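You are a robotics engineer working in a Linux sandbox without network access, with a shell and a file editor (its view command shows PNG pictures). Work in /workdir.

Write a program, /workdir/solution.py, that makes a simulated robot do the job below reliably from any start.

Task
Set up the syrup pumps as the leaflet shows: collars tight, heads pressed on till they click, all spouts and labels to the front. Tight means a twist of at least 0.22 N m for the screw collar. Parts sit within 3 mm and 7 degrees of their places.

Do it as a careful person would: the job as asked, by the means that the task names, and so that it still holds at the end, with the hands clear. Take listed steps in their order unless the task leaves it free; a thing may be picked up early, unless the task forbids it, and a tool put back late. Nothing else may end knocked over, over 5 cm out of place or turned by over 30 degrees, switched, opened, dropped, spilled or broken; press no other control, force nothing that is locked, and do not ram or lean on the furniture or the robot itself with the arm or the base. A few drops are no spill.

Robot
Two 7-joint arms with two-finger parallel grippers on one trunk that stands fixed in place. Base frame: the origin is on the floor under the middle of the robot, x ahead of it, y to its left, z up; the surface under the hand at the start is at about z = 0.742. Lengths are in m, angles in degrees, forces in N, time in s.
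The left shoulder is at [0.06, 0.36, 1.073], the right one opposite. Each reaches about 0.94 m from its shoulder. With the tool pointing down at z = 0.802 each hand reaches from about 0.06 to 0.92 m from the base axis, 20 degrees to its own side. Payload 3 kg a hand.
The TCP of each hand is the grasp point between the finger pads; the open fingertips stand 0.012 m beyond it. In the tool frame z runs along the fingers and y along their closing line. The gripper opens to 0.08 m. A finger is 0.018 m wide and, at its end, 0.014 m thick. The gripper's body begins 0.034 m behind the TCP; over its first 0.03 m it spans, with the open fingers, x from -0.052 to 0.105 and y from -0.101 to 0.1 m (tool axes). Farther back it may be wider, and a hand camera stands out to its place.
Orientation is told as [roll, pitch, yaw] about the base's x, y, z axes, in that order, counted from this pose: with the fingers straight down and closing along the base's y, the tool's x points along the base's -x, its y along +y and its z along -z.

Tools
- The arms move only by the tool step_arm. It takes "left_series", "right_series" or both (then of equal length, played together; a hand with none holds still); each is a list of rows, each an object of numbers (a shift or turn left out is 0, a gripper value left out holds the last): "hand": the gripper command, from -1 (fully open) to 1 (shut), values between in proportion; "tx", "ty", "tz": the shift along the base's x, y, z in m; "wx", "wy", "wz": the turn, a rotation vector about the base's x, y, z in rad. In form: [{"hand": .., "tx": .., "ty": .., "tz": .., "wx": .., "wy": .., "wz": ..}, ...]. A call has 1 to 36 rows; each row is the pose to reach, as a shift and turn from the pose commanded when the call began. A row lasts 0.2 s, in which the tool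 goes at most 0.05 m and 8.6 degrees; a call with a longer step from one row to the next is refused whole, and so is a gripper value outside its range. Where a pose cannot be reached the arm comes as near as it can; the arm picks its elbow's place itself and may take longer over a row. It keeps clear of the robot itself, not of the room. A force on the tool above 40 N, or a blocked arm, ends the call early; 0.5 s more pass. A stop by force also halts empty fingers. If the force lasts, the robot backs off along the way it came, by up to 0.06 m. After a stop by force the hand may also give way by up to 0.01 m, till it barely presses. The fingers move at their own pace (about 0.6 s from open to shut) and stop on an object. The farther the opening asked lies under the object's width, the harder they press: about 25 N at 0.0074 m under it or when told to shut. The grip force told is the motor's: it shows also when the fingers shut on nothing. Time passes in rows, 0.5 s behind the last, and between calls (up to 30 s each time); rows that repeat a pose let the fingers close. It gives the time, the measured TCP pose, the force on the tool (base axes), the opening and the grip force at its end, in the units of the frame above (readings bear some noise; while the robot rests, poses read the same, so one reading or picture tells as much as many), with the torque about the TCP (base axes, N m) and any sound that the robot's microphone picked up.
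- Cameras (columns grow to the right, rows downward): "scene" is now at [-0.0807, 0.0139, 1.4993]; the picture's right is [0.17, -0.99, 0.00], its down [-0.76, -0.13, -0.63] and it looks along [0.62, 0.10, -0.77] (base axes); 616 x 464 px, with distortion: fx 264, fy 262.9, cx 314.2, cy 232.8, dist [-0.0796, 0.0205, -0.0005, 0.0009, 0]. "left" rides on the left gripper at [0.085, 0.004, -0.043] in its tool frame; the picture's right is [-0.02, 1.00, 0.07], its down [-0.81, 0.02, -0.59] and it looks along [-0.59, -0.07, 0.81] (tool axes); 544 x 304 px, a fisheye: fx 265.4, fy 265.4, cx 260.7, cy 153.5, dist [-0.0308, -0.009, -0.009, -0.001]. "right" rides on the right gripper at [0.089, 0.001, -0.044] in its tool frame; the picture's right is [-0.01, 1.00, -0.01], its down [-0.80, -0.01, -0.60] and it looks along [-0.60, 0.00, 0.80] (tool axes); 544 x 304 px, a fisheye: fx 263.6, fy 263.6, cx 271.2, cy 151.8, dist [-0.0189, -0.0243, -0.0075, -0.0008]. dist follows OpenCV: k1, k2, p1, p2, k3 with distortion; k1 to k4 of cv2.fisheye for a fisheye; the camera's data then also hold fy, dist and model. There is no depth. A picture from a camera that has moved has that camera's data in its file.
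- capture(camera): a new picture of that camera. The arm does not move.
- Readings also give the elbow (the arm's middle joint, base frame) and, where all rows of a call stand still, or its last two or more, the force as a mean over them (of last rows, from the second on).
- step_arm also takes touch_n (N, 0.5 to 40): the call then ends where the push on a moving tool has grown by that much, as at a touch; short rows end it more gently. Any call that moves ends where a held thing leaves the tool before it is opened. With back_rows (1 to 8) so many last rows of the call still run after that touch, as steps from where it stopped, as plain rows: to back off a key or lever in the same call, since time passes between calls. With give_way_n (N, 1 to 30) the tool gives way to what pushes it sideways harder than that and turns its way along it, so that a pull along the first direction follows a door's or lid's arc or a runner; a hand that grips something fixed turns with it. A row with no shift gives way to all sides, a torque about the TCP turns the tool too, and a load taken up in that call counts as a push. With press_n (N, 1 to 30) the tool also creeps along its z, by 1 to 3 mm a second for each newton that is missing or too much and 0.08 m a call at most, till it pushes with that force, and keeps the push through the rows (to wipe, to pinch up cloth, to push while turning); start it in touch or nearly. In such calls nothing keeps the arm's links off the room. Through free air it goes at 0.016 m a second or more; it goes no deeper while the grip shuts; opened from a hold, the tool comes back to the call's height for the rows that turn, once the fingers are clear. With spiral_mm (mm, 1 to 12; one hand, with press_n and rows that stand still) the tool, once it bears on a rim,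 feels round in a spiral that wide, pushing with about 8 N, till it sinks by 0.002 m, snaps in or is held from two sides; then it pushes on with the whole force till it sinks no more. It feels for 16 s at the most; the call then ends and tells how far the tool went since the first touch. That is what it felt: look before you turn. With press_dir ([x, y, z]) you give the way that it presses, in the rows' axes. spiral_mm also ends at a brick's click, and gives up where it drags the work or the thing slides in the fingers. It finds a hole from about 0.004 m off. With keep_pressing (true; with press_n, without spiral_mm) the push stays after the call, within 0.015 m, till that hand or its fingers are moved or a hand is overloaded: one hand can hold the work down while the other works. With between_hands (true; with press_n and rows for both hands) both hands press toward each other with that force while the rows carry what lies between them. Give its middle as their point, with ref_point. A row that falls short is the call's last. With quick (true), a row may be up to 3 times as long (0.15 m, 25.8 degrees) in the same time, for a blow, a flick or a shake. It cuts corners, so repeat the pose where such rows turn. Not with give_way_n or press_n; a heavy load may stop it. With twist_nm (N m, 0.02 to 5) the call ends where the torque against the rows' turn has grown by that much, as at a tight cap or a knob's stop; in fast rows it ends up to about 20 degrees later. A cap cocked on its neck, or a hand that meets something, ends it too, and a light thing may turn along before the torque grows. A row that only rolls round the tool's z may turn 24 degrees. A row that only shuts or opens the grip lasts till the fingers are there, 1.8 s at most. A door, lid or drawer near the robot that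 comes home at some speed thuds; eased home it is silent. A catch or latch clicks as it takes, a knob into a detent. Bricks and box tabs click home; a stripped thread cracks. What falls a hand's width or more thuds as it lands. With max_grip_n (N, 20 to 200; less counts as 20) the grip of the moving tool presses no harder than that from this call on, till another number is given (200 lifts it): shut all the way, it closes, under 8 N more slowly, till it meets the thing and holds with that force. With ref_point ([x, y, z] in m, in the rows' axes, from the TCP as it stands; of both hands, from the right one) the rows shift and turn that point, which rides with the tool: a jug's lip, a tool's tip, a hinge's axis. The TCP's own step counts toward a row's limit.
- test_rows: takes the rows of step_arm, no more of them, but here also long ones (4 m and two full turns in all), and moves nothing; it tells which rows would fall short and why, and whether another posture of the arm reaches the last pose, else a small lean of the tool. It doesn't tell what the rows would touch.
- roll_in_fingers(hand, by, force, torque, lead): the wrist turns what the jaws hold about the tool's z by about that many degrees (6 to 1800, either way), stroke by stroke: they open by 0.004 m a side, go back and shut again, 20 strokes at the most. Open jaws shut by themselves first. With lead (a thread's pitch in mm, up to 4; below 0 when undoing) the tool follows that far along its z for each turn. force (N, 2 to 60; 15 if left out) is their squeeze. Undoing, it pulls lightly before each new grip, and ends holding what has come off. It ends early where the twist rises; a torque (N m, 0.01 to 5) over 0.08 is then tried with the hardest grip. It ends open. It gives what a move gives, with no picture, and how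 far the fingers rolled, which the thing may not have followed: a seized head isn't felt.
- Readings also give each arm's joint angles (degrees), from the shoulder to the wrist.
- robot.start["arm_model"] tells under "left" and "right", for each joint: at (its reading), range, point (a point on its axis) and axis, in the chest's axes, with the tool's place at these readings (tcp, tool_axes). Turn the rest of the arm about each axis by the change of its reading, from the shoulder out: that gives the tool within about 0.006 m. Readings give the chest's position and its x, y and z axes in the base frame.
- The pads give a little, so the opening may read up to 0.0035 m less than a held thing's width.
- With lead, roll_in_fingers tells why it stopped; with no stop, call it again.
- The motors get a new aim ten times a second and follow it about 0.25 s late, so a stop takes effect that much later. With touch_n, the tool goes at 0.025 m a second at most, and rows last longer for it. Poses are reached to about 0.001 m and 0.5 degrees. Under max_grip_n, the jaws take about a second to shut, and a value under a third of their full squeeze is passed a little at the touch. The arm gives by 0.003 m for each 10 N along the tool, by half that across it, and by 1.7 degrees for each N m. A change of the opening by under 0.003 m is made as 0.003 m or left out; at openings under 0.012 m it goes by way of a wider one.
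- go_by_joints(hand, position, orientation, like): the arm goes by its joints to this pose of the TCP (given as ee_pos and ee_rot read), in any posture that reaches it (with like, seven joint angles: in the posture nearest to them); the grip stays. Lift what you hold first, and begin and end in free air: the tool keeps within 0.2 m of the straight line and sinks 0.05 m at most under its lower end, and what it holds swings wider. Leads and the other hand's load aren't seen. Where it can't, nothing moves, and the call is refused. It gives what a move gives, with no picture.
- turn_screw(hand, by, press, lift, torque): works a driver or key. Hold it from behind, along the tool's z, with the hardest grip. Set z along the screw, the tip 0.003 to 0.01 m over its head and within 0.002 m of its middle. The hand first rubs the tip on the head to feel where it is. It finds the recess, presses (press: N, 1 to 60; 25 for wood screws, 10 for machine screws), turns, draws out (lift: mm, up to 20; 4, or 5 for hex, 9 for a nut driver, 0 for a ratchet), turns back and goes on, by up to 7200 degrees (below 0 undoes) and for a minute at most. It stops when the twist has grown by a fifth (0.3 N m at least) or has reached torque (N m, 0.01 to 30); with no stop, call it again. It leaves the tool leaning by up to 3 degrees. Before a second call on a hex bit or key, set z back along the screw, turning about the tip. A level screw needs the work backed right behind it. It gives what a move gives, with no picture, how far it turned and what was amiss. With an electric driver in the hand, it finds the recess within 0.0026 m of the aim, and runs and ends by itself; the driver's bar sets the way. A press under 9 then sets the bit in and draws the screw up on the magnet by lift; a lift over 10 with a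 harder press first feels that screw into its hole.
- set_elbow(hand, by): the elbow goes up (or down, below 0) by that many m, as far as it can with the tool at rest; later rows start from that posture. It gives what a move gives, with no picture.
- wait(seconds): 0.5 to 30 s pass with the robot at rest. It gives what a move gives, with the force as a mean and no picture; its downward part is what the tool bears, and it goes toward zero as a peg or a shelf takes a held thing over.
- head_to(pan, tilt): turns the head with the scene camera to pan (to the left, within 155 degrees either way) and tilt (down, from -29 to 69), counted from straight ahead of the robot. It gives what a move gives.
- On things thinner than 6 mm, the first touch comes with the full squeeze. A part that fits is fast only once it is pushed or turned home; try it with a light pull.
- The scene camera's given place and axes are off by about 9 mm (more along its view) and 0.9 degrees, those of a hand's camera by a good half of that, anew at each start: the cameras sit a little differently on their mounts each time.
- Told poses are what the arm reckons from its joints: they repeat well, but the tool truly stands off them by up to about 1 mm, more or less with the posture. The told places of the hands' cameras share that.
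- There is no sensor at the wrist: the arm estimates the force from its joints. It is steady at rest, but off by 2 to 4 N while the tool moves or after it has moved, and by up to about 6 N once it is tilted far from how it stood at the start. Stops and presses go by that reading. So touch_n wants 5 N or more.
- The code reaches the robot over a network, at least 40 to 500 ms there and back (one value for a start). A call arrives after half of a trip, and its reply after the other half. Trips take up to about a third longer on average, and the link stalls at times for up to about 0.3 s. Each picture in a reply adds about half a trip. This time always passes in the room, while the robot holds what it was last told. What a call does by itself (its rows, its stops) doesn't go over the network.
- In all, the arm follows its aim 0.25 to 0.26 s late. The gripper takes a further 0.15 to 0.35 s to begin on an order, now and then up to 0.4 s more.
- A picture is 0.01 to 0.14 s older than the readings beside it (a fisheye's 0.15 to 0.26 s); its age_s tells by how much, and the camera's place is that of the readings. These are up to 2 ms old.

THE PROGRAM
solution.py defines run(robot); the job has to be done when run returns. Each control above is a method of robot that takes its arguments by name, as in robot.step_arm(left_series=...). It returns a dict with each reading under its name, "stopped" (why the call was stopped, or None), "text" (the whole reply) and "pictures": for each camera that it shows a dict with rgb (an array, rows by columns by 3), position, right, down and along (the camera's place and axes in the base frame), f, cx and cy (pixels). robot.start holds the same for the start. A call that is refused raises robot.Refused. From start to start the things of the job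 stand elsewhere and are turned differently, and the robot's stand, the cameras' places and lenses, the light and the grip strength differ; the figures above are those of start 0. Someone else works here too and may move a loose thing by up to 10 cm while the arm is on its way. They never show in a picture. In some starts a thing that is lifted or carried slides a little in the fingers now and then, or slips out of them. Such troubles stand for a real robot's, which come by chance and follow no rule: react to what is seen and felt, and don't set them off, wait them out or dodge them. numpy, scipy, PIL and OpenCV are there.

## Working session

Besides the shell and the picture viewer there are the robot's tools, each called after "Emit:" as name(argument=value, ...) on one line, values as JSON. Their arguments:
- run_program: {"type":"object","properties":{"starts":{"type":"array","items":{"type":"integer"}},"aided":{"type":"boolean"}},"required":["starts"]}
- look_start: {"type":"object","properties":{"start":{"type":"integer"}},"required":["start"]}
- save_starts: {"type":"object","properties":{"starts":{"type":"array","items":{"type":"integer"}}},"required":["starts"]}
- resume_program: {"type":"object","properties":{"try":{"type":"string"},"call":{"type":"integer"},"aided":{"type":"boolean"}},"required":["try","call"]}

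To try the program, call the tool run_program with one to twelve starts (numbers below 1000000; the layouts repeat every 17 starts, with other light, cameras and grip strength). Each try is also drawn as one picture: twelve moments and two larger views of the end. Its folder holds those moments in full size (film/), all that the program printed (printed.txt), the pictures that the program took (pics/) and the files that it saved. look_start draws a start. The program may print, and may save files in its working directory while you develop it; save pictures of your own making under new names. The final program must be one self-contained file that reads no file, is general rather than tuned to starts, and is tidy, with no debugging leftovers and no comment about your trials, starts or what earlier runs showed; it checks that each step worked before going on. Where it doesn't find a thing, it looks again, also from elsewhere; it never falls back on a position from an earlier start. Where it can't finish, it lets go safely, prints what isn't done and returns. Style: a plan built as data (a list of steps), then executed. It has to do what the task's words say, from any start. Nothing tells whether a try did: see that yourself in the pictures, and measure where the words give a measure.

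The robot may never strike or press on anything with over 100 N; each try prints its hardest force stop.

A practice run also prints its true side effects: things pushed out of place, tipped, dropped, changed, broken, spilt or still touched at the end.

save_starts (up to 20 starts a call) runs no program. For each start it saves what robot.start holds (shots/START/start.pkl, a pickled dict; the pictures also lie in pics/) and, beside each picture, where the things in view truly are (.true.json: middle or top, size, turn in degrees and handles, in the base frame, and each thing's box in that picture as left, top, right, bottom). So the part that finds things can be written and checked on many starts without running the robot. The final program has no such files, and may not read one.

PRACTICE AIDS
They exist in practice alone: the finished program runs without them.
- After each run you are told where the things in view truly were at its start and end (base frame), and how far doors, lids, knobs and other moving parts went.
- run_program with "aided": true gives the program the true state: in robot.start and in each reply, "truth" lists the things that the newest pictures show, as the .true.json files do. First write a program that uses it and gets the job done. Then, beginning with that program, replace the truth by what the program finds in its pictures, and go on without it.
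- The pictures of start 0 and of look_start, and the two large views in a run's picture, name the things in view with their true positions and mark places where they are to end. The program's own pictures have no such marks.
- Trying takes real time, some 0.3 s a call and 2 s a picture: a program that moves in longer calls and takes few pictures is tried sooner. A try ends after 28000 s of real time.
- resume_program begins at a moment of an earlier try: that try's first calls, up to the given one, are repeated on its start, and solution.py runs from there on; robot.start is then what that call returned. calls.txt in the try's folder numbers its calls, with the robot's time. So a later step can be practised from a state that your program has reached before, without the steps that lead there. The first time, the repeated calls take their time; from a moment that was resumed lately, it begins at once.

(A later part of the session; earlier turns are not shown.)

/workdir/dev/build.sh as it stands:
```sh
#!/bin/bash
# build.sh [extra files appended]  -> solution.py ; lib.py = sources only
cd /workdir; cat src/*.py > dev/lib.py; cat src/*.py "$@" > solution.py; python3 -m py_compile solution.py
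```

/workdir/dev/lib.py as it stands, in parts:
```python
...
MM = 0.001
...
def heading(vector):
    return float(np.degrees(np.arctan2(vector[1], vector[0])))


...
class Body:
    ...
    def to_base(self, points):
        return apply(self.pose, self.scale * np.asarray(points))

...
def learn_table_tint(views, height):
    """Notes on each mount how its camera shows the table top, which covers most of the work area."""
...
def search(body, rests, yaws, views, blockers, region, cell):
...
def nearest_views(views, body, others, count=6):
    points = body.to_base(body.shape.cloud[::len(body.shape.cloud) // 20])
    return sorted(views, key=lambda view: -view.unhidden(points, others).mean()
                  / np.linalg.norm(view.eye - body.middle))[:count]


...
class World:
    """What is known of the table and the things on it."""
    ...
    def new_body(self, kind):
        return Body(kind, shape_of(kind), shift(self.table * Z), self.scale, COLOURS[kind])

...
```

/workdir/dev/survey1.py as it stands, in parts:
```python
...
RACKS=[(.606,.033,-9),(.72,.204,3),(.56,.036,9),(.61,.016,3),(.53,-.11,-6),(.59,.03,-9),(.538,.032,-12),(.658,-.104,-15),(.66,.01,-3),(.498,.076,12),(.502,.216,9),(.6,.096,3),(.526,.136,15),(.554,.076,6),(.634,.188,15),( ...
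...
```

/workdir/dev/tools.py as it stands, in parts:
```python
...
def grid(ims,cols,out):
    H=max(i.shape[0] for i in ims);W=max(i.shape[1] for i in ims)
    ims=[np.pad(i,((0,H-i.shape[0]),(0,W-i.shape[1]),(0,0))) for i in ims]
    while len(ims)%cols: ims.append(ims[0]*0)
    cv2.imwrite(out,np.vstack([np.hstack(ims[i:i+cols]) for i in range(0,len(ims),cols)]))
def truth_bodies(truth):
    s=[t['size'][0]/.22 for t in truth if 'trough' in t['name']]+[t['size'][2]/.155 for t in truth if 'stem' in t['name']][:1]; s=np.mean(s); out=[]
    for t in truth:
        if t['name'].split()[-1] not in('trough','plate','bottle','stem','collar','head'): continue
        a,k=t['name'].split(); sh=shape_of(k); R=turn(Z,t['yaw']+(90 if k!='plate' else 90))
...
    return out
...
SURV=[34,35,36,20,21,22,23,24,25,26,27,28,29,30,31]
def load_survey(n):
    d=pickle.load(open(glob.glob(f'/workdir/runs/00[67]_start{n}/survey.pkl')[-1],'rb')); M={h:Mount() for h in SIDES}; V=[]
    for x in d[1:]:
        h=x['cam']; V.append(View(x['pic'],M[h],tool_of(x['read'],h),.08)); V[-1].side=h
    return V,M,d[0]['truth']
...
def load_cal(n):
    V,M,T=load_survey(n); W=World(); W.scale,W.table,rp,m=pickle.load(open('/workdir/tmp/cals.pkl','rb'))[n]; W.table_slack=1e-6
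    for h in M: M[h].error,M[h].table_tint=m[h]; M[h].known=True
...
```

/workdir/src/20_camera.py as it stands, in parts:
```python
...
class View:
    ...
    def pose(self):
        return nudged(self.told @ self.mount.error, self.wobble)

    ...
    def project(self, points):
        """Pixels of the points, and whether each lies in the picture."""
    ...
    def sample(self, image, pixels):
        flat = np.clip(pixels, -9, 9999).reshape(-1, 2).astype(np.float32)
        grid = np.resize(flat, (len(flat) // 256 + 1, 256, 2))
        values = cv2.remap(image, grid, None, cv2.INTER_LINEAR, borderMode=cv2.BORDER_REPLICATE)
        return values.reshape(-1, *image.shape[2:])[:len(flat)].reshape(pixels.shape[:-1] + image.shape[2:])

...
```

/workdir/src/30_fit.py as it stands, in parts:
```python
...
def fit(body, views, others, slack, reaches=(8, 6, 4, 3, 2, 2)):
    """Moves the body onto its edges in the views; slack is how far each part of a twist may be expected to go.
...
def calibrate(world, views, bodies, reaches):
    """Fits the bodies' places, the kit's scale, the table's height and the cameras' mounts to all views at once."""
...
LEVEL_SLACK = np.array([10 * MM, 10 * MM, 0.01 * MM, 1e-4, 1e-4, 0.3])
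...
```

```bash
cd /workdir && cat src/35_search* src/40_world* src/50_arm*
```

```text
# ---------------------------------------------------------------------------------------------- searching

def colour_volume(views, colour, blockers, grid):
    """How well all the views that see a grid point agree on the colour there."""
    total, weight = np.zeros(grid.shape[:-1], np.float32), np.zeros(grid.shape[:-1], np.float32)
    for view in views:
        pixels, inside = view.project(grid)
        distance = np.linalg.norm(grid[inside] - view.eye, axis=-1)
        maps = np.dstack([np.sqrt(view.colours[colour]), view.depth_map(blockers, colour)])
        likeness, free = view.sample(maps, pixels[inside]).T
        seen = (distance < free) * 0.3 / np.maximum(distance, 0.2)
        total[inside] += seen * likeness
        weight[inside] += seen
    return (total / (weight + 0.15)) ** 3


def probe_points(body, margin, count=70):
    """Points just inside and well outside the body, for telling its colour from its surroundings."""
    shape = body.shape
    inner, around = (body.to_base(shape.skin + depth * shape.skin_normals) for depth in (-1.5 * MM, margin))
    low, high = inner[:, 2].min() - 2 * MM, inner[:, 2].max() + 2 * MM
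    around = around[(around[:, 2] > low) & (around[:, 2] < high)]
    for drop in np.arange(0, high - low, margin):
        around = around[body.distance(around - drop * Z) > 0.7 * margin]
    picker = np.random.default_rng(0)
    return picker.choice(inner, count), picker.choice(around, count)


def search(body, rests, yaws, views, blockers, region, cell):
    """Likely poses of the body with their scores, best first: rest poses, turned and shifted within the region."""
    probes = [probe_points(body.at(rest), max(6 * MM, 1.7 * cell)) for rest in rests]
    everything = np.vstack([points for both in probes for points in both])
    pad = int(np.linalg.norm(everything[:, :2], axis=1).max() / cell) + 2
    floor, storey = everything[:, 2].min(), 1.5 * cell
    xs, ys = (np.arange(low - pad * cell, high + pad * cell, cell) for low, high in zip(*region))
    zs = np.arange(floor, everything[:, 2].max() + storey, storey)
    grid = np.stack(np.meshgrid(zs, xs, ys, indexing="ij"), -1)[..., [1, 2, 0]].astype(np.float32)
    volume = colour_volume(views, body.colour, blockers, grid)
    width, length = len(xs) - 2 * pad, len(ys) - 2 * pad
    found = []
    for rest, (inner, around) in zip(rests, probes):
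        scores = np.zeros((len(yaws), width, length), np.float32)
        for score, yaw in zip(scores, yaws):
            for points, gather in ((inner, np.add), (around, np.subtract)):
                cells = (apply(turn(Z, yaw), points) - floor * Z) / (cell, cell, storey) + (pad, pad, 0)
                for i, j, k in cells.round().astype(int):
                    gather(score, volume[k, i:i + width, j:j + length], out=score)
        best = scores.max(0) / len(inner)
        peaks = np.argwhere((best == ndimage.maximum_filter(best, 9)) & (best > 0.04))
        found += [(best[i, j], shift((xs[i + pad], ys[j + pad], 0)) @ turn(Z, yaws[scores[:, i, j].argmax()]) @ rest)
                  for i, j in peaks]
    return sorted(found, key=lambda entry: -entry[0])


def colour_contrast(body, places, views, others):
    """For each place, how much more the views show the body's colour within it than around it."""
    probes = body.to_model(np.stack(probe_points(body, 8 * MM)))
    likeness = colour_volume(views, body.colour, others, np.stack([body.at(p).to_base(probes) for p in places]))
    return likeness.mean(2) @ (1, -1)


def nearest_views(views, body, others, count=6):
    points = body.to_base(body.shape.cloud[::len(body.shape.cloud) // 20])
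    return sorted(views, key=lambda view: -view.unhidden(points, others).mean()
                  / np.linalg.norm(view.eye - body.middle))[:count]


# ---------------------------------------------------------------------------------------------- the work area

NOMINAL_TABLE = 0.742
WORK_AREA = np.array([(0.2, -0.62), (1.02, 0.8)])

# For each kind: the search grid (mm), the yaws to try, and the ways it can rest as (roll, pitch, mm above the table).
SEARCHES = {
    "rack": (8, range(-88, 92, 4), [(0, 0, 0)]),
    "leaflet foot": (8, range(-45, 48, 3), [(0, 0, 0)]),
    "stand": (8, range(-90, 90, 5), [(0, 0, 0)]),
    "holder": (5, range(-90, 90, 3), [(0, 0, 0)]),
    "board": (6, range(-90, 90, 5), [(0, 0, 0)]),
    "trough": (4, range(-90, 90, 3), [(0, 0, 0)]),
    "plate": (3, range(-90, 90, 10), [(0, 0, 5), (0, 90, 0), (0, 90, 15)]),
    "bottle": (6, range(0, 360, 10), [(0, 0, 0), (0, 90, 0)]),
    "stem": (4, range(0, 360, 6), [(0, 0, 6), (0, 83, 0), (0, 105, 0)]),
    "collar": (4, range(0, 180, 15), [(0, 0, 0), (0, 90, 0)]),
    "head": (3, range(0, 360, 5), [(0, 0, 0), (0, 0, 12), (0, 15, 0), (0, 15, 12), (0, -12, 12),
                                   (75, 0, 0), (-75, 0, 0), (180, 0, 0)]),
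}

# Where the print is on the front face and a plain patch to compare it with (heights), the half width of both,
# how many faces are alike but for the print, and how much paler than the plain patch it looks.
PRINTS = {"bottle": ((52, 80), (25, 42), 17, 4, 0.6), "plate": ((16, 24), (30, 34), 17, 2, 0.3)}


class World:
    """What is known of the table and the things on it."""

    def __init__(self):
        self.table, self.table_slack, self.scale = NOMINAL_TABLE, 10 * MM, 0.97
        self.outline = None
        self.known = []

    def bodies(self, *kinds, but=()):
        return [body for body in self.known if (not kinds or body.kind in kinds) and body not in but]

    def new_body(self, kind):
        return Body(kind, shape_of(kind), shift(self.table * Z), self.scale, COLOURS[kind])

    def resize(self, factor, rise):
        for body in self.known:
            body.scale *= factor
            body.pose = shift(((body.pose[2, 3] - self.table) * (factor - 1) + rise) * Z) @ body.pose
        self.scale *= factor
        self.table += rise

    def resting(self, body, roll, pitch, height):
        """The body's pose when it rests this way over the base's origin."""
        tipped = body.at(turn(Y, pitch) @ turn(X, roll))
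        lowest = tipped.to_base(body.shape.corners)[:, 2].min()
        return shift((*-tipped.middle[:2], self.table + height * MM * body.scale - lowest)) @ tipped.pose

    def find_table(self, views):
        """Notes the outline of the table top."""
        grid = np.stack(np.meshgrid(np.arange(0.1, 1.3, 0.01), np.arange(-0.8, 1.0, 0.01), [self.table]), -1)[:, :, 0]
        bare = ndimage.binary_opening(colour_volume(views, "table", [], grid) > 0.15, np.ones((5, 5)))
        patches = ndimage.label(bare)[0]
        large = (np.bincount(patches.ravel()) > 200)[patches] & bare
        if not large.any():
            raise Trouble("the table top is not in sight")
        self.outline = cv2.convexHull(grid[large, :2].astype(np.float32))

    def inside_table(self, point):
        """How far the point lies within the table's outline."""
        return cv2.pointPolygonTest(self.outline, (float(point[0]), float(point[1])), True)

    def candidates(self, kind, views, count, region=WORK_AREA, but=()):
        """The places on the table where the colours suggest a thing of this kind."""
        body, (cell, yaws, rests) = self.new_body(kind), SEARCHES[kind]
        rests = [self.resting(body, *rest) for rest in rests]
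        found = search(body, rests, yaws, views, self.bodies(but=but), region, cell * MM)
        chosen = []
        for trial in (body.at(place) for _, place in found):
            crowd = sum(gap_between(trial.pose, other.pose)[0] < 0.03 for other in chosen)
            if len(chosen) < count and crowd < min(len(rests), 4) and self.inside_table(trial.middle) > -0.01:
                chosen.append(trial)
        return [trial.at(trial.pose @ turn(Z, spin)) for trial in chosen
                for spin in ((0, 30, 60) if kind == "bottle" and trial.pose[2, 2] > 0.9 else (0,))]

    def stock_places(self, kind, views, but=()):
        """The places in the stem stand or the plate holder where a thing of this kind may be."""
        body = self.new_body(kind)
        if kind == "stem":
            return [body.at(stand.pose @ shift(np.array([0, y, STAND_FOOT]) * MM * self.scale))
                    for stand in self.bodies("stand") for y in (-STAND_PITCH, 0, STAND_PITCH)]
        places = [holder.pose @ shift(np.array([0, y, HOLDER_FOOT]) * MM * self.scale)
                  for holder in self.bodies("holder") for y in range(-96, 97, 8)]
        if kind != "plate" or not places:
            return []
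        scores = colour_contrast(body, places, views, self.bodies(but=but))
        return [body.at(places[i]) for i in np.flatnonzero(scores > 0.4 * scores.max())]

    def best_of(self, trials, views, count=1, but=()):
        """Fits the trials to the views and returns the best ones that don't overlap anything."""
        others, merits, chosen = self.bodies(but=but), {}, []
        for trial in trials:
            near = nearest_views(views, trial, others)
            edges = settle(trial, near, others)
            merits[trial] = edges * np.sqrt(max(colour_contrast(trial, [trial.pose], near, others)[0], 0))
            trial.merit = (merits[trial], edges)
        for trial in sorted(trials, key=merits.get, reverse=True):
            inner = probe_points(trial, 6 * MM)[0]
            if (merits[trial] > max([FOUND] + [0.5 * merits[best] for best in chosen]) and all(np.mean(other.distance(inner) < -2 * MM) < 0.2 for other in others)
                    and all(np.mean(other.distance(inner) < 2 * MM) < 0.2 for other in chosen)):
                chosen.append(trial)
        self.runner_up = chosen[count].merit[0] if len(chosen) > count else 0
        return chosen[:count]

    def gather(self, kind, count, views):
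        """Adds things of this kind until so many are known; returns whether they are."""
        for attempt in range(count + 1):
            missing = count - len(self.bodies(kind))
            if missing:
                trials = self.candidates(kind, views, 6 + 4 * missing) if attempt else self.stock_places(kind, views)
                self.known += self.best_of(trials, views, missing)
        return len(self.bodies(kind)) == count

    def find_leaflet(self, views):
        """The leaflet stands behind the rack and has a size of its own."""
        region = np.array([(self.bodies("rack")[0].pose[0, 3] + 0.05, -0.3), (1.15, 0.8)])
        trials = [replace(self.new_body("leaflet"), pose=foot.pose, scale=scale)
                  for foot in self.candidates("leaflet foot", views, 3, region)
                  for scale in np.arange(0.88, 1.14, 0.04)]
        merits = [fit(trial, nearest_views(views, trial, self.known), self.known, 4 * LEVEL_SLACK,
                      (24, 24, 16, 16, 10, 8)) for trial in trials]
        return [trials[np.argmax(merits)]] if trials and max(merits) > 0.3 else []

    def tell_flavours(self, three, views):
        """Berry is the reddest of the three, and honey the yellower and brighter of the other two."""
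        tints = {}
        for body in three:
            points, others = probe_points(body, 6 * MM, 200)[0], self.bodies(but=[body])
            logs = np.vstack([colour_logs(view.sample(view.image, view.project(points)[0]))[view.unhidden(points, others)]
                              - view.mount.table_tint for view in nearest_views(views, body, others)])
            strength = np.linalg.norm(logs[:, :2], axis=1)
            tints[body] = np.median(logs[strength > np.percentile(strength, 40)], axis=0)
        berry = max(three, key=lambda body: tints[body] @ (1, -1, 0))
        maple, honey = sorted(set(three) - {berry}, key=lambda body: tints[body] @ (-2, 1, 1.5))
        berry.flavour, maple.flavour, honey.flavour = "berry", "maple", "honey"
        self.margins = (tints[berry] - tints[maple]) @ (1, -1, 0), (tints[honey] - tints[maple]) @ (-2, 1, 1.5)

    def face_front(self, body, views):
        """Turns the model's front to the printed face; returns whether the views tell which that is."""
        printed, plain, half, count, paleness = PRINTS[body.kind]
        patches = np.stack([np.stack(np.meshgrid(body.shape.low[0] / MM, np.linspace(-half, half, 18),
                                                 np.linspace(*heights, 6)), -1).reshape(-1, 3) * MM
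                            for heights in (printed, plain)])
        faces = [body.at(body.pose @ turn(Z, angle)) for angle in range(0, 360, 360 // count)]
        scores = []
        for face in faces:
            total, weight = 0.5 * 0.2, 0.2
            for view, points in itertools.product(views, [face.to_base(patches)]):
                sight = view.eye - points[0].mean(0)
                seen = view.unhidden(points.reshape(-1, 3), self.bodies(but=[body]), 0.5 * MM).reshape(2, -1)
                clarity = (-unit(sight) @ face.pose[:3, 0] - 0.35) / np.linalg.norm(sight)
                if clarity > 0 and seen.mean(1).min() > 0.5:
                    logs = colour_logs(view.sample(view.image, view.project(points)[0])) - view.mount.table_tint
                    vivid = np.average(np.linalg.norm(logs[..., :2] - 0.1, axis=-1), 1, seen)
                    total, weight = total + clarity * rises(1 - vivid[0] / vivid[1], 0, paleness), weight + clarity
            scores.append(total / weight)
        body.pose = faces[np.argmax(scores)].pose
        body.scores = np.round(sorted(scores), 2)
        return np.diff(sorted(scores))[-1] > 0.3


FOUND = 0.1

# ---------------------------------------------------------------------------------------------- arms

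DOWN = pose(np.diag([-1.0, 1.0, -1.0]))
FULL_OPENING = 0.08
ROW_TIME, ROW_TURN, MAX_ROWS = 0.2, 8.0, 36
TRAVEL_SPEED, NEAR_SPEED, TOUCH_SPEED = 0.2, 0.06, 0.015


class Kinematics:
    """Forward and inverse kinematics of one arm, for many postures at a time. Joint angles are in rad."""

    def __init__(self, model, chest):
        self.zero = np.radians(model["at"])
        self.low, self.high = np.radians(model["range"]).T
        self.points = apply(chest, model["point"])
        self.axes = unit(np.array(model["axis"]) @ chest[:3, :3].T)
        self.tool = chest @ pose(Rotation.from_matrix(np.transpose(model["tool_axes"])).as_matrix(), model["tcp"])

    def forward(self, joints):
        """The tool's rotation and position, and each joint's point and axis."""
        rotation, offset = np.tile(np.eye(3), (len(joints), 1, 1)), np.zeros((len(joints), 3))
        points, axes = [], []
        for angle, point, axis in zip((joints - self.zero).T, self.points, self.axes):
            points.append(rotation @ point + offset)
            axes.append(rotation @ axis)
            cross = np.cross(np.eye(3), axis)
            sine, cosine = np.sin(angle)[:, None, None], np.cos(angle)[:, None, None]
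            rotation = rotation @ (np.eye(3) + sine * cross + (1 - cosine) * (cross @ cross))
            offset = points[-1] - rotation @ point
        return (rotation @ self.tool[:3, :3], rotation @ self.tool[:3, 3] + offset,
                np.stack(points, 1), np.stack(axes, 1))

    def solve(self, targets):
        """Elbow-up postures for the poses, and the degrees that each has to spare (below 0: out of reach)."""
        targets = np.asarray(targets)
        wrist = targets[:, :3, 3] - 0.2 * targets[:, :3, 2] - self.points[0]
        joints = np.tile(np.radians([0.0, 15, 0, 115, 0, 50, -45]), (len(targets), 1))
        joints[:, 0] = np.arctan2(wrist[:, 1], np.maximum(wrist[:, 0], 0.1)) * self.axes[0, 2]
        freedom = np.array([1, 1, 0.25, 1, 1, 1])
        for _ in range(30):
            rotation, position, points, axes = self.forward(joints)
            error = np.hstack([targets[:, :3, 3] - position, 0.3 * (targets[:, :3, 2] - rotation[:, :, 2])])
            slopes = np.concatenate([np.cross(axes, position[:, None] - points),
                                     0.3 * np.cross(axes, rotation[:, None, :, 2])], 2)[:, :6] * freedom[:, None]
            step = np.linalg.solve(slopes @ slopes.transpose(0, 2, 1) + 2e-4 * np.eye(6), slopes @ error[..., None])
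            step = step[..., 0] * freedom
            step *= np.minimum(1, 0.4 / np.maximum(np.abs(step).max(1, keepdims=True), 1e-9))
            joints[:, :6] = np.clip(joints[:, :6] + step, np.maximum(self.low, self.BENT)[:6], self.high[:6])
        rotation, _, _, axes = self.forward(joints)
        have, want = rotation[:, :, 0], targets[:, :3, 0]
        joints[:, 6] += np.arctan2(np.einsum("ni,ni->n", np.cross(have, want), axes[:, 6]),
                                   np.einsum("ni,ni->n", have, want))
        spare = np.degrees(np.minimum(joints - np.maximum(self.low, self.BENT), self.high - joints).min(1))
        return joints, np.where(np.linalg.norm(error, axis=1) < 1 * MM, spare, -99.0)

    BENT = np.radians([-999, -999, -999, 30, -999, -999, -999])

    def heading_change(self, first, second):
        """How far the tool turns about the vertical when the joints go straight from one posture to another."""
        rotations = Rotation.from_matrix(self.forward(np.linspace(first, second, 30))[0])
        return np.degrees((rotations[1:] * rotations[:-1].inv()).as_rotvec()[:, 2].sum())


def glide(start, end, speed, spin=0.0):
    """One pose per row from start to end; of the ways round the vertical, the one nearest to spin is taken."""
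    x, y, z, w = Rotation.from_matrix(end[:3, :3] @ start[:3, :3].T).as_quat()
    yaw = np.degrees(2 * np.arctan2(z, w)) if np.hypot(z, w) > 0.05 * np.hypot(x, y) else 0.0
    yaw += 360 * round((spin - yaw) / 360)
    lean = twist_between(start, turn(Z, -yaw) @ end)[3:]
    travel = end[:3, 3] - start[:3, 3]
    count = max(1, int(np.ceil(max(np.linalg.norm(travel) / (speed * ROW_TIME),
                                   np.hypot(yaw, np.degrees(np.linalg.norm(lean))) / ROW_TURN))))
    return [pose(turn(Z, yaw * t)[:3, :3] @ Rotation.from_rotvec(lean * t).as_matrix() @ start[:3, :3],
                 start[:3, 3] + travel * t) for t in np.arange(1, count + 1) / count]


class Link:
    """The robot's calls, with its latest readings."""

    def __init__(self, robot):
        self.robot = robot
        self.readings = dict(robot.start)

    def call(self, name, **arguments):
        try:
            reply = getattr(self.robot, name)(**arguments)
        except self.robot.Refused as refusal:
            raise Trouble(f"{name} was refused: {refusal}") from refusal
        self.readings.update(reply)
        return reply


class Arm:
    """One arm with its gripper and camera."""

    def __init__(self, link, side):
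        start = link.readings
        chest = pose(Rotation.from_matrix(np.transpose(start["chest axes"])).as_matrix(), start["chest position"])
        self.link, self.side = link, side
        self.kinematics = Kinematics(start["arm_model"][side], chest)
        self.mount = Mount()
        self.told_camera = inverse(self.pose) @ View(start["pictures"][side], self.mount, self.pose, 0).told
        self.shoulder = self.kinematics.points[0]
        self.home = shift(self.shoulder + (0.27, 0.07 * np.sign(self.shoulder[1]), 0.07)) @ DOWN

    def reading(self, name):
        return np.asarray(self.link.readings[f"{self.side}_{name}"], float)

    @property
    def pose(self):
        rotation = Rotation.from_euler("xyz", self.reading("ee_rot"), degrees=True).as_matrix()
        return pose(rotation, self.reading("ee_pos")) @ DOWN

    @property
    def joints(self):
        return np.radians(self.reading("joint angles"))

    @property
    def opening(self):
        return float(self.reading("width"))

    @property
    def camera(self):
        """The camera's pose in the tool frame."""
        return self.told_camera @ self.mount.error

    def picture(self):
        reply = self.link.call("capture", camera=self.side)
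        return View(reply["pictures"][self.side], self.mount, self.pose, self.opening)

    def step(self, rows, **options):
        return self.link.call("step_arm", **{f"{self.side}_series": rows}, **options)

    def follow(self, poses, opening=None, **options):
        """Plays the poses as rows; returns the last reply, which tells whether something stopped them."""
        origin = self.pose
        hand = {} if opening is None else {"hand": float(np.clip(1 - 2 * opening / FULL_OPENING, -1, 1))}
        for first in range(0, len(poses), MAX_ROWS):
            chunk = poses[first:first + MAX_ROWS]
            reply = self.step([dict(zip(("tx", "ty", "tz", "wx", "wy", "wz"), twist_between(origin, p).tolist()),
                                    **hand) for p in chunk], **options)
            if reply["stopped"]:
                break
            origin = chunk[-1]
        return reply

    def route(self, stops, speed=TRAVEL_SPEED):
        """Rows through the stops, turning the way that the wrist's range allows."""
        postures = [self.joints, *self.kinematics.solve(stops)[0]]
        rows, last = [], self.pose
        for stop, before, after in zip(stops, postures, postures[1:]):
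            spin = self.kinematics.heading_change(before, after) if gap_between(last, stop)[1] > 3 else 0.0
            rows += glide(last, stop, speed, spin)
            last = stop
        return rows

    def viewpoint(self, target, distance, yaw, lean):
        """The tool pose that puts the target in the middle of the picture."""
        tool = turn(Z, yaw) @ turn(Y, lean) @ DOWN
        return shift(target - apply(tool @ self.camera, distance * Z)) @ tool
```

```bash
cd /workdir && cat dev/tools.py dev/survey1.py dev/exp_base.py dev/par.sh tmp/tf.py tmp/mkcal.py; ls tmp runs
```

```text
import sys,pickle,time,glob,json; sys.path.insert(0,'/workdir/dev')
import lib
from lib import *
np.set_printoptions(suppress=True,linewidth=200)
def overlay(v,bodies,sc=2,others=None,reach=None,crop=None,flip=True):
    im=cv2.resize(np.clip(v.image,0,255).astype(np.uint8)[...,::-1],None,fx=sc,fy=sc,interpolation=cv2.INTER_CUBIC)
    for b in bodies:
        e=visible_edges(b,v,[o for o in (others or bodies) if o is not b],b.kind in('rack','trough'),2000)
        for p in e.pixels: cv2.circle(im,tuple(np.int32(((p+.5)*sc-.5)*16)),10,(0,255,0),-1,cv2.LINE_AA,4)
        if reach:
            o,m=match_edges(b,v,e,reach)
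            for p,w in zip(e.pixels+e.normals*o[:,None],m):
                if w>.3: cv2.circle(im,tuple(np.int32(((p+.5)*sc-.5)*16)),8,(0,0,255),-1,cv2.LINE_AA,4)
    if crop:
        c=v.project(bodies[0].middle)[0]*sc; im=cv2.getRectSubPix(im,(crop[0],crop[1]),(float(round(np.clip(c[0],0,im.shape[1]-1))),float(round(np.clip(c[1],0,im.shape[0]-1)))))
    return np.ascontiguousarray(im[::-1,::-1] if flip else im)
def grid(ims,cols,out):
    H=max(i.shape[0] for i in ims);W=max(i.shape[1] for i in ims)
    ims=[np.pad(i,((0,H-i.shape[0]),(0,W-i.shape[1]),(0,0))) for i in ims]
    while len(ims)%cols: ims.append(ims[0]*0)
    cv2.imwrite(out,np.vstack([np.hstack(ims[i:i+cols]) for i in range(0,len(ims),cols)]))
def truth_bodies(truth):
    s=[t['size'][0]/.22 for t in truth if 'trough' in t['name']]+[t['size'][2]/.155 for t in truth if 'stem' in t['name']][:1]; s=np.mean(s); out=[]
    for t in truth:
        if t['name'].split()[-1] not in('trough','plate','bottle','stem','collar','head'): continue
        a,k=t['name'].split(); sh=shape_of(k); R=turn(Z,t['yaw']+(90 if k!='plate' else 90))
        b=Body(k,sh,shift(t['centre'])@R@shift(-s*sh.middle),s,COLOURS[k],a if a in FLAVOURS else None); b.tilt=t['tilt']; out.append(b)
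    return out
def tool_of(r,h): return pose(Rotation.from_euler('xyz',r[h+'_ee_rot'],degrees=True).as_matrix(),r[h+'_ee_pos'])@DOWN
SURV=[34,35,36,20,21,22,23,24,25,26,27,28,29,30,31]
def load_survey(n):
    d=pickle.load(open(glob.glob(f'/workdir/runs/00[67]_start{n}/survey.pkl')[-1],'rb')); M={h:Mount() for h in SIDES}; V=[]
    for x in d[1:]:
        h=x['cam']; V.append(View(x['pic'],M[h],tool_of(x['read'],h),.08)); V[-1].side=h
    return V,M,d[0]['truth']
PAL=dict(vivid=(60,0,255),dark=(0,0,0),white=(255,255,255),wood=(0,170,0),table=(200,120,60))
def labels(v,flip=True):
    c=v.colours; im=sum(c[k][...,None]*np.array(PAL[k]) for k in PAL)+np.clip(1-sum(c[k] for k in PAL),0,1)[...,None]*128
    return np.clip(im,0,255).astype(np.uint8)[::-1,::-1]
def load_cal(n):
    V,M,T=load_survey(n); W=World(); W.scale,W.table,rp,m=pickle.load(open('/workdir/tmp/cals.pkl','rb'))[n]; W.table_slack=1e-6
    for h in M: M[h].error,M[h].table_tint=m[h]; M[h].known=True
    W.known.append(replace(W.new_body('rack'),pose=rp)); return W,V,T
def best_views(b,V,k=1): return sorted([v for v in V if v.unhidden(b.to_base(b.shape.corners),[]).all()] or V,key=lambda v:np.linalg.norm(v.eye-b.middle))[:k]
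from scipy.spatial import cKDTree
def paramfit(P,mk,inst,reaches,slack=LEVEL_SLACK,spacing=4.):
    """inst: (body, views, others)"""
    K=list(P); n=len(K); S=lambda P:Shape(mk(type('g',(),P)),spacing)
    for reach in reaches:
        sh=S(P); tree=cKDTree(sh.edge_points); D=[]
        for k in K:
            s2=S({**P,k:P[k]+.002}); dd,i=cKDTree(s2.edge_points).query(sh.edge_points); D.append(np.where(dd[:,None]<1e-5,(s2.edge_points[i]-sh.edge_points)/.002,0))
        D=np.array(D); N=n+6*len(inst); A=np.zeros((N,N)); g=np.zeros(N); A[range(n),range(n)]=.5; res=[]
        for j,(b,V,oth) in enumerate(inst):
            b.shape=sh; Db=b.scale*D@b.pose[:3,:3].T; wv=n+6*j+np.arange(6); wh=np.r_[np.arange(n),wv]; A[wv,wv]+=1/slack**2; ws=[]
            for v in V:
                e,o,w=edge_equations(b,v,oth,reach); idx=tree.query(b.to_model(e.points))[1]
                rows=np.column_stack([np.einsum('kni,ni->nk',Db[:,idx],e.gains),motion_rows(e,b.pose[:3,3])])
                A[np.ix_(wh,wh)]+=.25*rows.T@(rows*w[:,None]); g[wh]+=.25*rows.T@(o*w); ws+=list(w)
            res.append(np.mean(ws))
        st=np.linalg.solve(A,g)
        for i,k in enumerate(K): P[k]+=st[i]
        for j,(b,V,oth) in enumerate(inst): b.pose=nudged(b.pose,st[n+6*j:][:6])
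    print(np.round(res,2),{k:round(float(x),1) for k,x in P.items()})
def line_pose(bs,z):
    p=np.array(sorted([b.pose[:3,3] for b in bs],key=lambda c:c[1])); return shift((*(p[0]+p[-1])[:2]/2,z))@turn(Z,heading(p[-1]-p[0])-90)
def err(b,T):
    c=[t for t in T if t['name'].endswith(b.kind) and (not b.flavour or b.flavour in t['name'])]
    if not c: return None
    t=min(c,key=lambda t:np.linalg.norm(b.middle-t['centre'])); per={'trough':180,'stem':1e-9,'collar':1e-9}.get(b.kind,360)
    return np.r_[(b.middle-t['centre'])*1e3,(heading(-b.pose[:3,1])-t['yaw']+per/2)%per-per/2,angle_between(b.pose[:3,2],Z)-t['tilt']].round(1)
def load_found(n): return [Body(k,shape_of(k),p,s,COLOURS[k],f) for k,f,p,s in pickle.load(open(f'/workdir/tmp/found{n}.pkl','rb'))]
def crops(b,views,oth,size=95,sc=2,reach=None):
    ims=[]
    for v in views:
        p=np.clip(v.project(b.middle)[0],size/2-5,v.size-size/2+5).round()
        for im in(overlay(v,[b] if reach else [],sc,oth,reach,flip=False),cv2.resize(labels(v)[::-1,::-1],None,fx=sc,fy=sc)): ims.append(cv2.getRectSubPix(im,(int(size*sc),)*2,tuple(map(float,p*sc))))
    return ims
import pickle
RACKS=[(.606,.033,-9),(.72,.204,3),(.56,.036,9),(.61,.016,3),(.53,-.11,-6),(.59,.03,-9),(.538,.032,-12),(.658,-.104,-15),(.66,.01,-3),(.498,.076,12),(.502,.216,9),(.6,.096,3),(.526,.136,15),(.554,.076,6),(.634,.188,15),(.63,.13,9),(.538,.112,0)]
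TR=[.466,.554,.429,.429,.529,.446,.40,.51,.47,.38,.41,.50,.38,.42,.49,.45,.39],[.083,.156,.032,.115,.153,.147,.05,-.01,.09,.04,.19,.09,.12,.17,.16,.17,.14]
def run(robot):
    link=Link(robot); arms={s:Arm(link,s) for s in SIDES}; data=[]
    t=[t for t in robot.start['truth'] if 'trough' in t['name']][0]['centre']
    x,y,yaw=RACKS[np.argmin(np.hypot(np.array(TR[0])-t[0],np.array(TR[1])-t[1]))]; c=np.array([x,y,0.755])
    def snap(c):
        r=link.call('capture',camera=c); data.append({'cam':c,'pic':r['pictures'][c],'truth':robot.start['truth'],'read':{k:v for k,v in link.readings.items() if k not in('pictures','truth')}})
    def look(a,t,d,yw,ln):
        s=-np.sign(a.shoulder[1]); o=a.viewpoint(t,d,yw*s,ln)
        opts=[shift(unit((a.shoulder-t)*(1,1,0))*b)@o for b in np.arange(0,.3,.02)]
        sp=a.kinematics.solve(opts)[1]; i=np.argmax(sp>5)
        rows=a.route([opts[i]]); r=a.follow(rows+rows[-1:]); snap(a.side)
        g=gap_between(a.pose,opts[i])
        if r['stopped'] or g[0]>.002 or g[1]>1: print(a.side,yw,i,r['stopped'],np.round(g,4))
    for a in arms.values(): a.follow(a.route([a.home]))
    link.call('head_to',pan=8,tilt=50); snap('scene')
    for a in arms.values():
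        s=-np.sign(a.shoulder[1])
        look(a,np.array([.58,.07-s*.08,.75]),.44,20,15); look(a,np.array([.55,.07-s*.33,.75]),.42,0,5); a.follow(a.route([a.home]))
    for a in arms.values():
        s=-np.sign(a.shoulder[1]); side=c-s*0.29*turn(Z,yaw)[:3,1]
        if a.side=='left': look(a,c+apply(turn(Z,yaw),(.33,.2,.08)),.36,-yaw,-20)
        for t,d,yw,ln in [(c,.29,-30,12),(c,.25,75,22),(c,.31,155,18),(side,.40,165,18),(side,.36,80,28)]: look(a,t,d,yw,ln)
        a.follow(a.route([a.home]))
    pickle.dump(data,open('survey.pkl','wb'))
import pickle,json
np.set_printoptions(suppress=True,precision=4,linewidth=200)
RACK=shift((0.60677,0.03312,0.742))@turn(Z,-9.23)
class Ex:
    def __init__(s,robot):
        if 'arm_model' not in robot.start or 'left' not in robot.start.get('pictures',{}):
            st=pickle.load(open('/workdir/shots/0/start.pkl','rb')); cur=dict(robot.start)
            s.link=Link(robot); s.link.readings=dict(st); s.arms={k:Arm(s.link,k) for k in SIDES}; s.link.readings.update(cur)
        else:
            s.link=Link(robot); s.arms={k:Arm(s.link,k) for k in SIDES}
        s.L,s.R=s.arms['left'],s.arms['right']; s.n=0
    def snap(s,a,name):
        r=s.link.call('capture',camera=a.side); s.truth=r.get('truth'); s.n+=1
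        pickle.dump({'cam':a.side,'pic':r['pictures'][a.side],'truth':s.truth,'read':{k:v for k,v in s.link.readings.items() if k not in('pictures','truth')}},open(f'{s.n:02d}_{name}.pkl','wb'))
    def T(s,name,near):
        c=[t for t in s.truth if name in t['name']]
        return min(c,key=lambda t:np.linalg.norm(np.array(t['centre'][:2])-near[:2]))
    def go(s,a,p,yaw=0,speed=.2,opening=None,say=None,**o):
        P=p if np.ndim(p)==2 else shift(p)@turn(Z,yaw)@DOWN
        rows=a.route([P],speed); r=a.follow(rows+(rows[-1:] if not o else []),opening,**o)
        if say or r['stopped']: s.say(a,say,r)
        return r
    def say(s,a,say,r):
        t=r['text']; snd=[l for l in t.split('\n') if not l.startswith(('left_','right_','chest','head pan','t:','truth'))]
        print(say,a.pose[:3,3],a.reading('ee_rot'),'w',a.opening,'F',a.reading('wrist_force'),a.reading('ft_torque'),' | '.join(l[:60] if l.startswith('stopped in') else l for l in snd if 'joints allow' not in l)[:400])
    def grip(s,a,w,say=None,**o):
        r=a.follow([a.pose]*2,w,**o)
        if say: s.say(a,say,r)
#!/bin/bash
# par.sh script args... : splits args over two processes
export OMP_NUM_THREADS=1 OPENBLAS_NUM_THREADS=1; s=$1; shift; a=("$@"); h=$(( (${#a[@]}+1)/2 ))
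python3 $s ${a[@]:0:$h} > tmp/o1 2>&1 & python3 $s ${a[@]:$h} > tmp/o2 2>&1; wait; cat tmp/o1; grep -q Traceback tmp/o1 || cat tmp/o2
import sys; sys.path.insert(0,'dev')
from tools import *
for n in map(int,sys.argv[1:]):
    W,V,T=load_cal(n); t0=time.time(); W.find_table(V); W.known+=W.find_leaflet(V); o=[]; line=f'{n} '+str(len(W.known)-1)
    for k,c in [('bottle',3),('stand',1),('holder',1),('board',1),('trough',1),('plate',3),('stem',3),('collar',3),('head',3)]:
        W.gather(k,c,V); f=W.bodies(k)
        if len(f)<c: o.append(f'MISS {k}')
        if f: line+=f' {k[:3]} {f[-1].merit[0]:.2f}/{W.runner_up:.2f}'.replace('0.','')
        if k in PRINTS and len(f)==3: W.tell_flavours(f,V); line+='(%.1f %.1f)'%W.margins
    for b in W.known[2:]:
        e=err(b,T)
        if e is not None and b.kind in PRINTS: e[3]=(e[3]+45)%90-45
        if e is not None and (np.abs(e)>(2.5,2.5,2.5,4,5)).any(): o.append(f'\n   {b.flavour} {b.kind} {e} {np.round(b.merit,2)}')
    print(line,round(time.time()-t0),'s',*o,flush=True)
    pickle.dump([(b.kind,b.flavour,b.pose,b.scale) for b in W.known],open(f'tmp/found{n}.pkl','wb'))
import sys; sys.path.insert(0,'dev')
from tools import *
exec(open('dev/survey1.py').read().split('def run')[0])
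out={}
for n in SURV:
    V,M,T=load_survey(n); O=V[:4] if len(V)>12 else V; learn_table_tint(O,.742); W=World(); W.table=[t['foot_top_z'][0] for t in T if 'bottle' in t['name']][0]; W.table_slack=1e-6
    r=W.new_body('rack','metal'); c=np.array(RACKS[n%17][:2]); f=search(r,[r.pose],np.arange(-90,90,4),O,[],(c-.08,c+.08),8*MM,2); r.pose=f[0][1]; W.known.append(r)
    calibrate(W,O,[r],(14,10,7,5)); calibrate(W,V,[r],(12,8,6,4,3)); r.colour=None
    for m in M.values(): m.known=True
    calibrate(W,V,[r],(3,3,2,2,2,2,2,1.5,1.5,1.5)); print(n,round(W.scale/truth_bodies(T)[0].scale,3),end='; ')
    out[n]=(W.scale,W.table,r.pose,{h:(m.error,m.table_tint) for h,m in M.items()})
pickle.dump(out,open('tmp/cals.pkl','wb'))
runs:
002_start1
003_start0
004_start0
005_start0
006_start17
006_start18
006_start19
006_start20
006_start21
006_start22
007_start23
007_start24
007_start25
007_start26
007_start27
007_start28
007_start29
007_start30
007_start31
007_start34
007_start35
007_start36
008_start0
009_start0
010_start0
011_start0
012_start0
013_start0

tmp:
a.png
b.png
c.py
cal0.pkl
cal1.pkl
cals.pkl
col.py
fix.pkl
found20.pkl
found21.pkl
found22.pkl
found23.pkl
found24.pkl
found25.pkl
found26.pkl
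found27.pkl
found28.pkl
found29.pkl
found30.pkl
found31.pkl
found34.pkl
found35.pkl
found36.pkl
k.py
mkcal.py
o1
o1.py
o2
ov.py
ov0.png
ov1.png
ov2.png
ov2.py
rackfit.py
t.py
tf.py
```

View /workdir/start0/pics/000_scene.png

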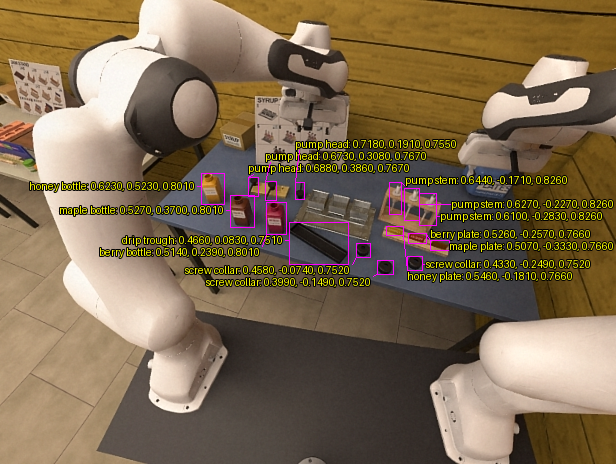

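```bash
cd /workdir && cat > tmp/mkcal.py <<'E'
import sys; sys.path.insert(0,'dev')
from tools import *
exec(open('dev/survey1.py').read().split('def run')[0])
out={}
for n in SURV:
    V,M,T=load_survey(n); O=V[:4] if len(V)>12 else V; learn_table_tint(O,.742); W=World(); W.table=[t['foot_top_z'][0] for t in T if 'bottle' in t['name']][0]; W.table_slack=1e-6
    r=W.new_body('rack'); c=np.array(RACKS[n%17][:2]); f=search(r,[r.pose],np.arange(-88,92,4),O,[],(c-.08,c+.08),8*MM); r.pose=f[0][1]; W.known.append(r)
    calibrate(W,O,[r],(14,10,7,5)); calibrate(W,V,[r],(12,8,6,4,3))
    for m in M.values(): m.known=True
    calibrate(W,V,[r],(3,3,2,2,2)); print(n,round(W.scale/truth_bodies(T)[0].scale,3),end='; ')
    out[n]=(W.scale,W.table,r.pose,{h:(m.error,m.table_tint) for h,m in M.items()})
pickle.dump(out,open('tmp/cals.pkl','wb'))
E
dev/build.sh; time python3 tmp/mkcal.py; time dev/par.sh tmp/tf.py 34 35 36 23 24 25 26 27 28 29 30 31 20 21 22
```

```text
34 0.997; 35 0.991; 36 0.996; 20 0.997; 21 0.997; 22 0.995; 23 0.994; 24 0.994; 25 0.997; 26 0.998; 27 0.998; 28 0.993; 29 0.996; 30 0.996; 31 0.995; 34 1 bot 29/00(1.3 2.5) sta 44/00 hol 38/00 boa 43/00 tro 27/00 pla 28/00(1.0 1.0) ste 16/00 col 58/00 hea 17/15 68 s 
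   honey plate [ 1.2 -1.3 -1.3 -0.6  8.5] [0.31 0.43] 
   None head [-273.7 -105.2    0.1   55.6    0. ] [0.17 0.29]
35 1 bot 22/00(1.3 2.0) sta 46/00 hol 34/00 boa 38/00 tro 44/00 pla 41/00(1.1 1.8) ste 34/00 col 48/00 hea 54/00 57 s 
   berry plate [ 2.2 -0.4 -3.4 -0.5  1.4] [0.46 0.61]
36 1 bot 17/00(1.1 1.9) sta 33/00 hol 28/00 boa 16/12 tro 19/00 pla 35/00(1.2 2.1) ste 26/00 col 59/00 hea 57/00 63 s 
   None trough [ 8.2  1.7  4.2 -2.3  2.7] [0.19 0.25]
23 1 bot 31/00(1.8 2.1) sta 33/00 hol 35/00 boa 34/00 tro 33/00 pla 31/00(0.9 1.8) ste 21/00 col 41/00 hea 45/00 48 s 
   berry plate [ 0.1  1.4 -3.6  0.1  3.9] [0.31 0.42]
24 1 bot 27/00(1.6 2.3) sta 55/00 hol 28/00 boa 16/00 tro 35/00 pla 42/00(0.8 1.5) ste 32/00 col 58/00 hea 40/00 54 s
25 1 bot 30/00(1.2 2.1) sta 43/00 hol 35/00 boa 47/00 tro 42/00 pla 40/00(0.9 1.5) ste 34/00 col 54/00 hea 49/00 46 s
26 1 bot 28/00(1.2 2.9) sta 47/00 hol 38/00 boa 33/00 tro 27/00 pla 41/00(1.1 1.9) ste 38/00 col 55/00 hea 34/00 49 s 
   None head [ 0.5  0.3 -2.7 -1.2 -3.1] [0.41 0.51] 
   None head [ 1.   5.3  2.1 -5.1 57.5] [0.34 0.53]
27 1 bot 16/00(1.1 1.9) sta 39/00 hol 38/00 boa 24/00 tro 28/00 pla 36/00(1.3 2.0) ste 26/00 col 62/00 hea 43/00 43 s
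28 1 bot 19/00(0.9 2.0) sta 48/00 hol 22/00 boa 33/00 tro 32/00 pla 34/00(1.0 1.8) ste 32/00 col 60/00 hea 56/00 49 s
29 1 bot 30/00(1.6 2.4) sta 43/00 hol 37/00 boa 24/13 tro 38/00 pla 34/00(1.0 1.5) ste 20/00 col 48/00 hea 46/00 52 s
30 1 bot 27/00(1.0 3.5) sta 44/00 hol 24/00 boa 39/00 tro 40/00 pla 34/18(1.0 1.4) ste 23/00 col 58/00 hea 32/00 63 s 
   None head [ 0.5 -0.5 -3.2  0.1 -5. ] [0.32 0.49]
31 1 bot 23/00(1.2 1.7) sta 39/00 hol 44/00 boa 28/21 tro 39/00 pla 32/00(1.3 1.9) ste 26/00 col 62/00 hea 46/00 53 s 
   honey plate [ 0.5  0.1 -2.6  1.   1.2] [0.37 0.5 ]
20 1 bot 26/00(1.6 2.2) sta 46/00 hol 29/00 boa 17/00 tro 40/00 pla 22/00(1.2 1.9) ste 23/00 col 53/00 hea 56/00 58 s
21 1 bot 14/00(1.1 2.3) sta 42/00 hol 38/00 boa 28/00 tro 39/00 pla 28/00(0.7 1.2) ste 35/00 col 60/00 hea 49/00 53 s 
   honey plate [ 1.   0.7 -2.7 -0.2  7.5] [0.4 0.5]
22 1 bot 32/00(1.4 2.4) sta 48/00 hol 45/00 boa 14/00 tro 39/00 pla 29/00(1.1 1.5) ste 35/00 col 62/00 hea 51/00 44 s
real	0m25.218s
user	0m28.879s
sys	0m0.617s

real	7m8.834s
user	10m58.888s
sys	0m7.476s
```

```bash
cd /workdir && cat > tmp/lf.py <<'E'
import sys; sys.path.insert(0,'dev')
from tools import *
ims=[]
for n in [34,35,36,23,24,25,26,27,28,29,30,31]:
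    W,V,T=load_cal(n); F=load_found(n); L=[b for b in F if b.kind=='leaflet'][0]
    e=fit(L,nearest_views(V,L,[b for b in F if b is not L]),F,LEVEL_SLACK)
    u,v=np.meshgrid(np.linspace(0,1,420),np.linspace(0,1,300))
    P=L.to_base(np.stack([144*(1-v),210-420*u,265*(1-v)],-1)*MM)
    w=V[4]; im=w.sample(w.image,w.project(P)[0]); ims.append(np.clip(im,0,255).astype(np.uint8)[...,::-1]); print(n,round(L.scale,2),round(e,2),L.pose[:3,3].round(3),round(heading(L.pose[:3,0])),end=' | ')
grid(ims,4,'tmp/a.png')
E
python3 tmp/lf.py
```

```text
34 0.96 0.57 [0.882 0.228 0.742] 4 | 35 1.04 0.56 [0.894 0.461 0.745] -9 | 36 1.04 0.63 [0.749 0.281 0.747] 2 | 23 0.92 0.42 [0.796 0.205 0.74 ] -21 | 24 1.04 0.54 [0.921 0.043 0.735] -15 | 25 0.96 0.52 [0.874 0.123 0.748] -12 | 26 1.0 0.62 [0.74  0.264 0.734] 6 | 27 1.08 0.6 [0.683 0.513 0.736] 11 | 28 1.04 0.55 [0.837 0.214 0.74 ] 13 | 29 1.04 0.49 [0.723 0.353 0.732] 2 | 30 1.0 0.61 [0.824 0.361 0.732] 6 | 31 1.04 0.61 [0.805 0.386 0.741] 12 | 
```

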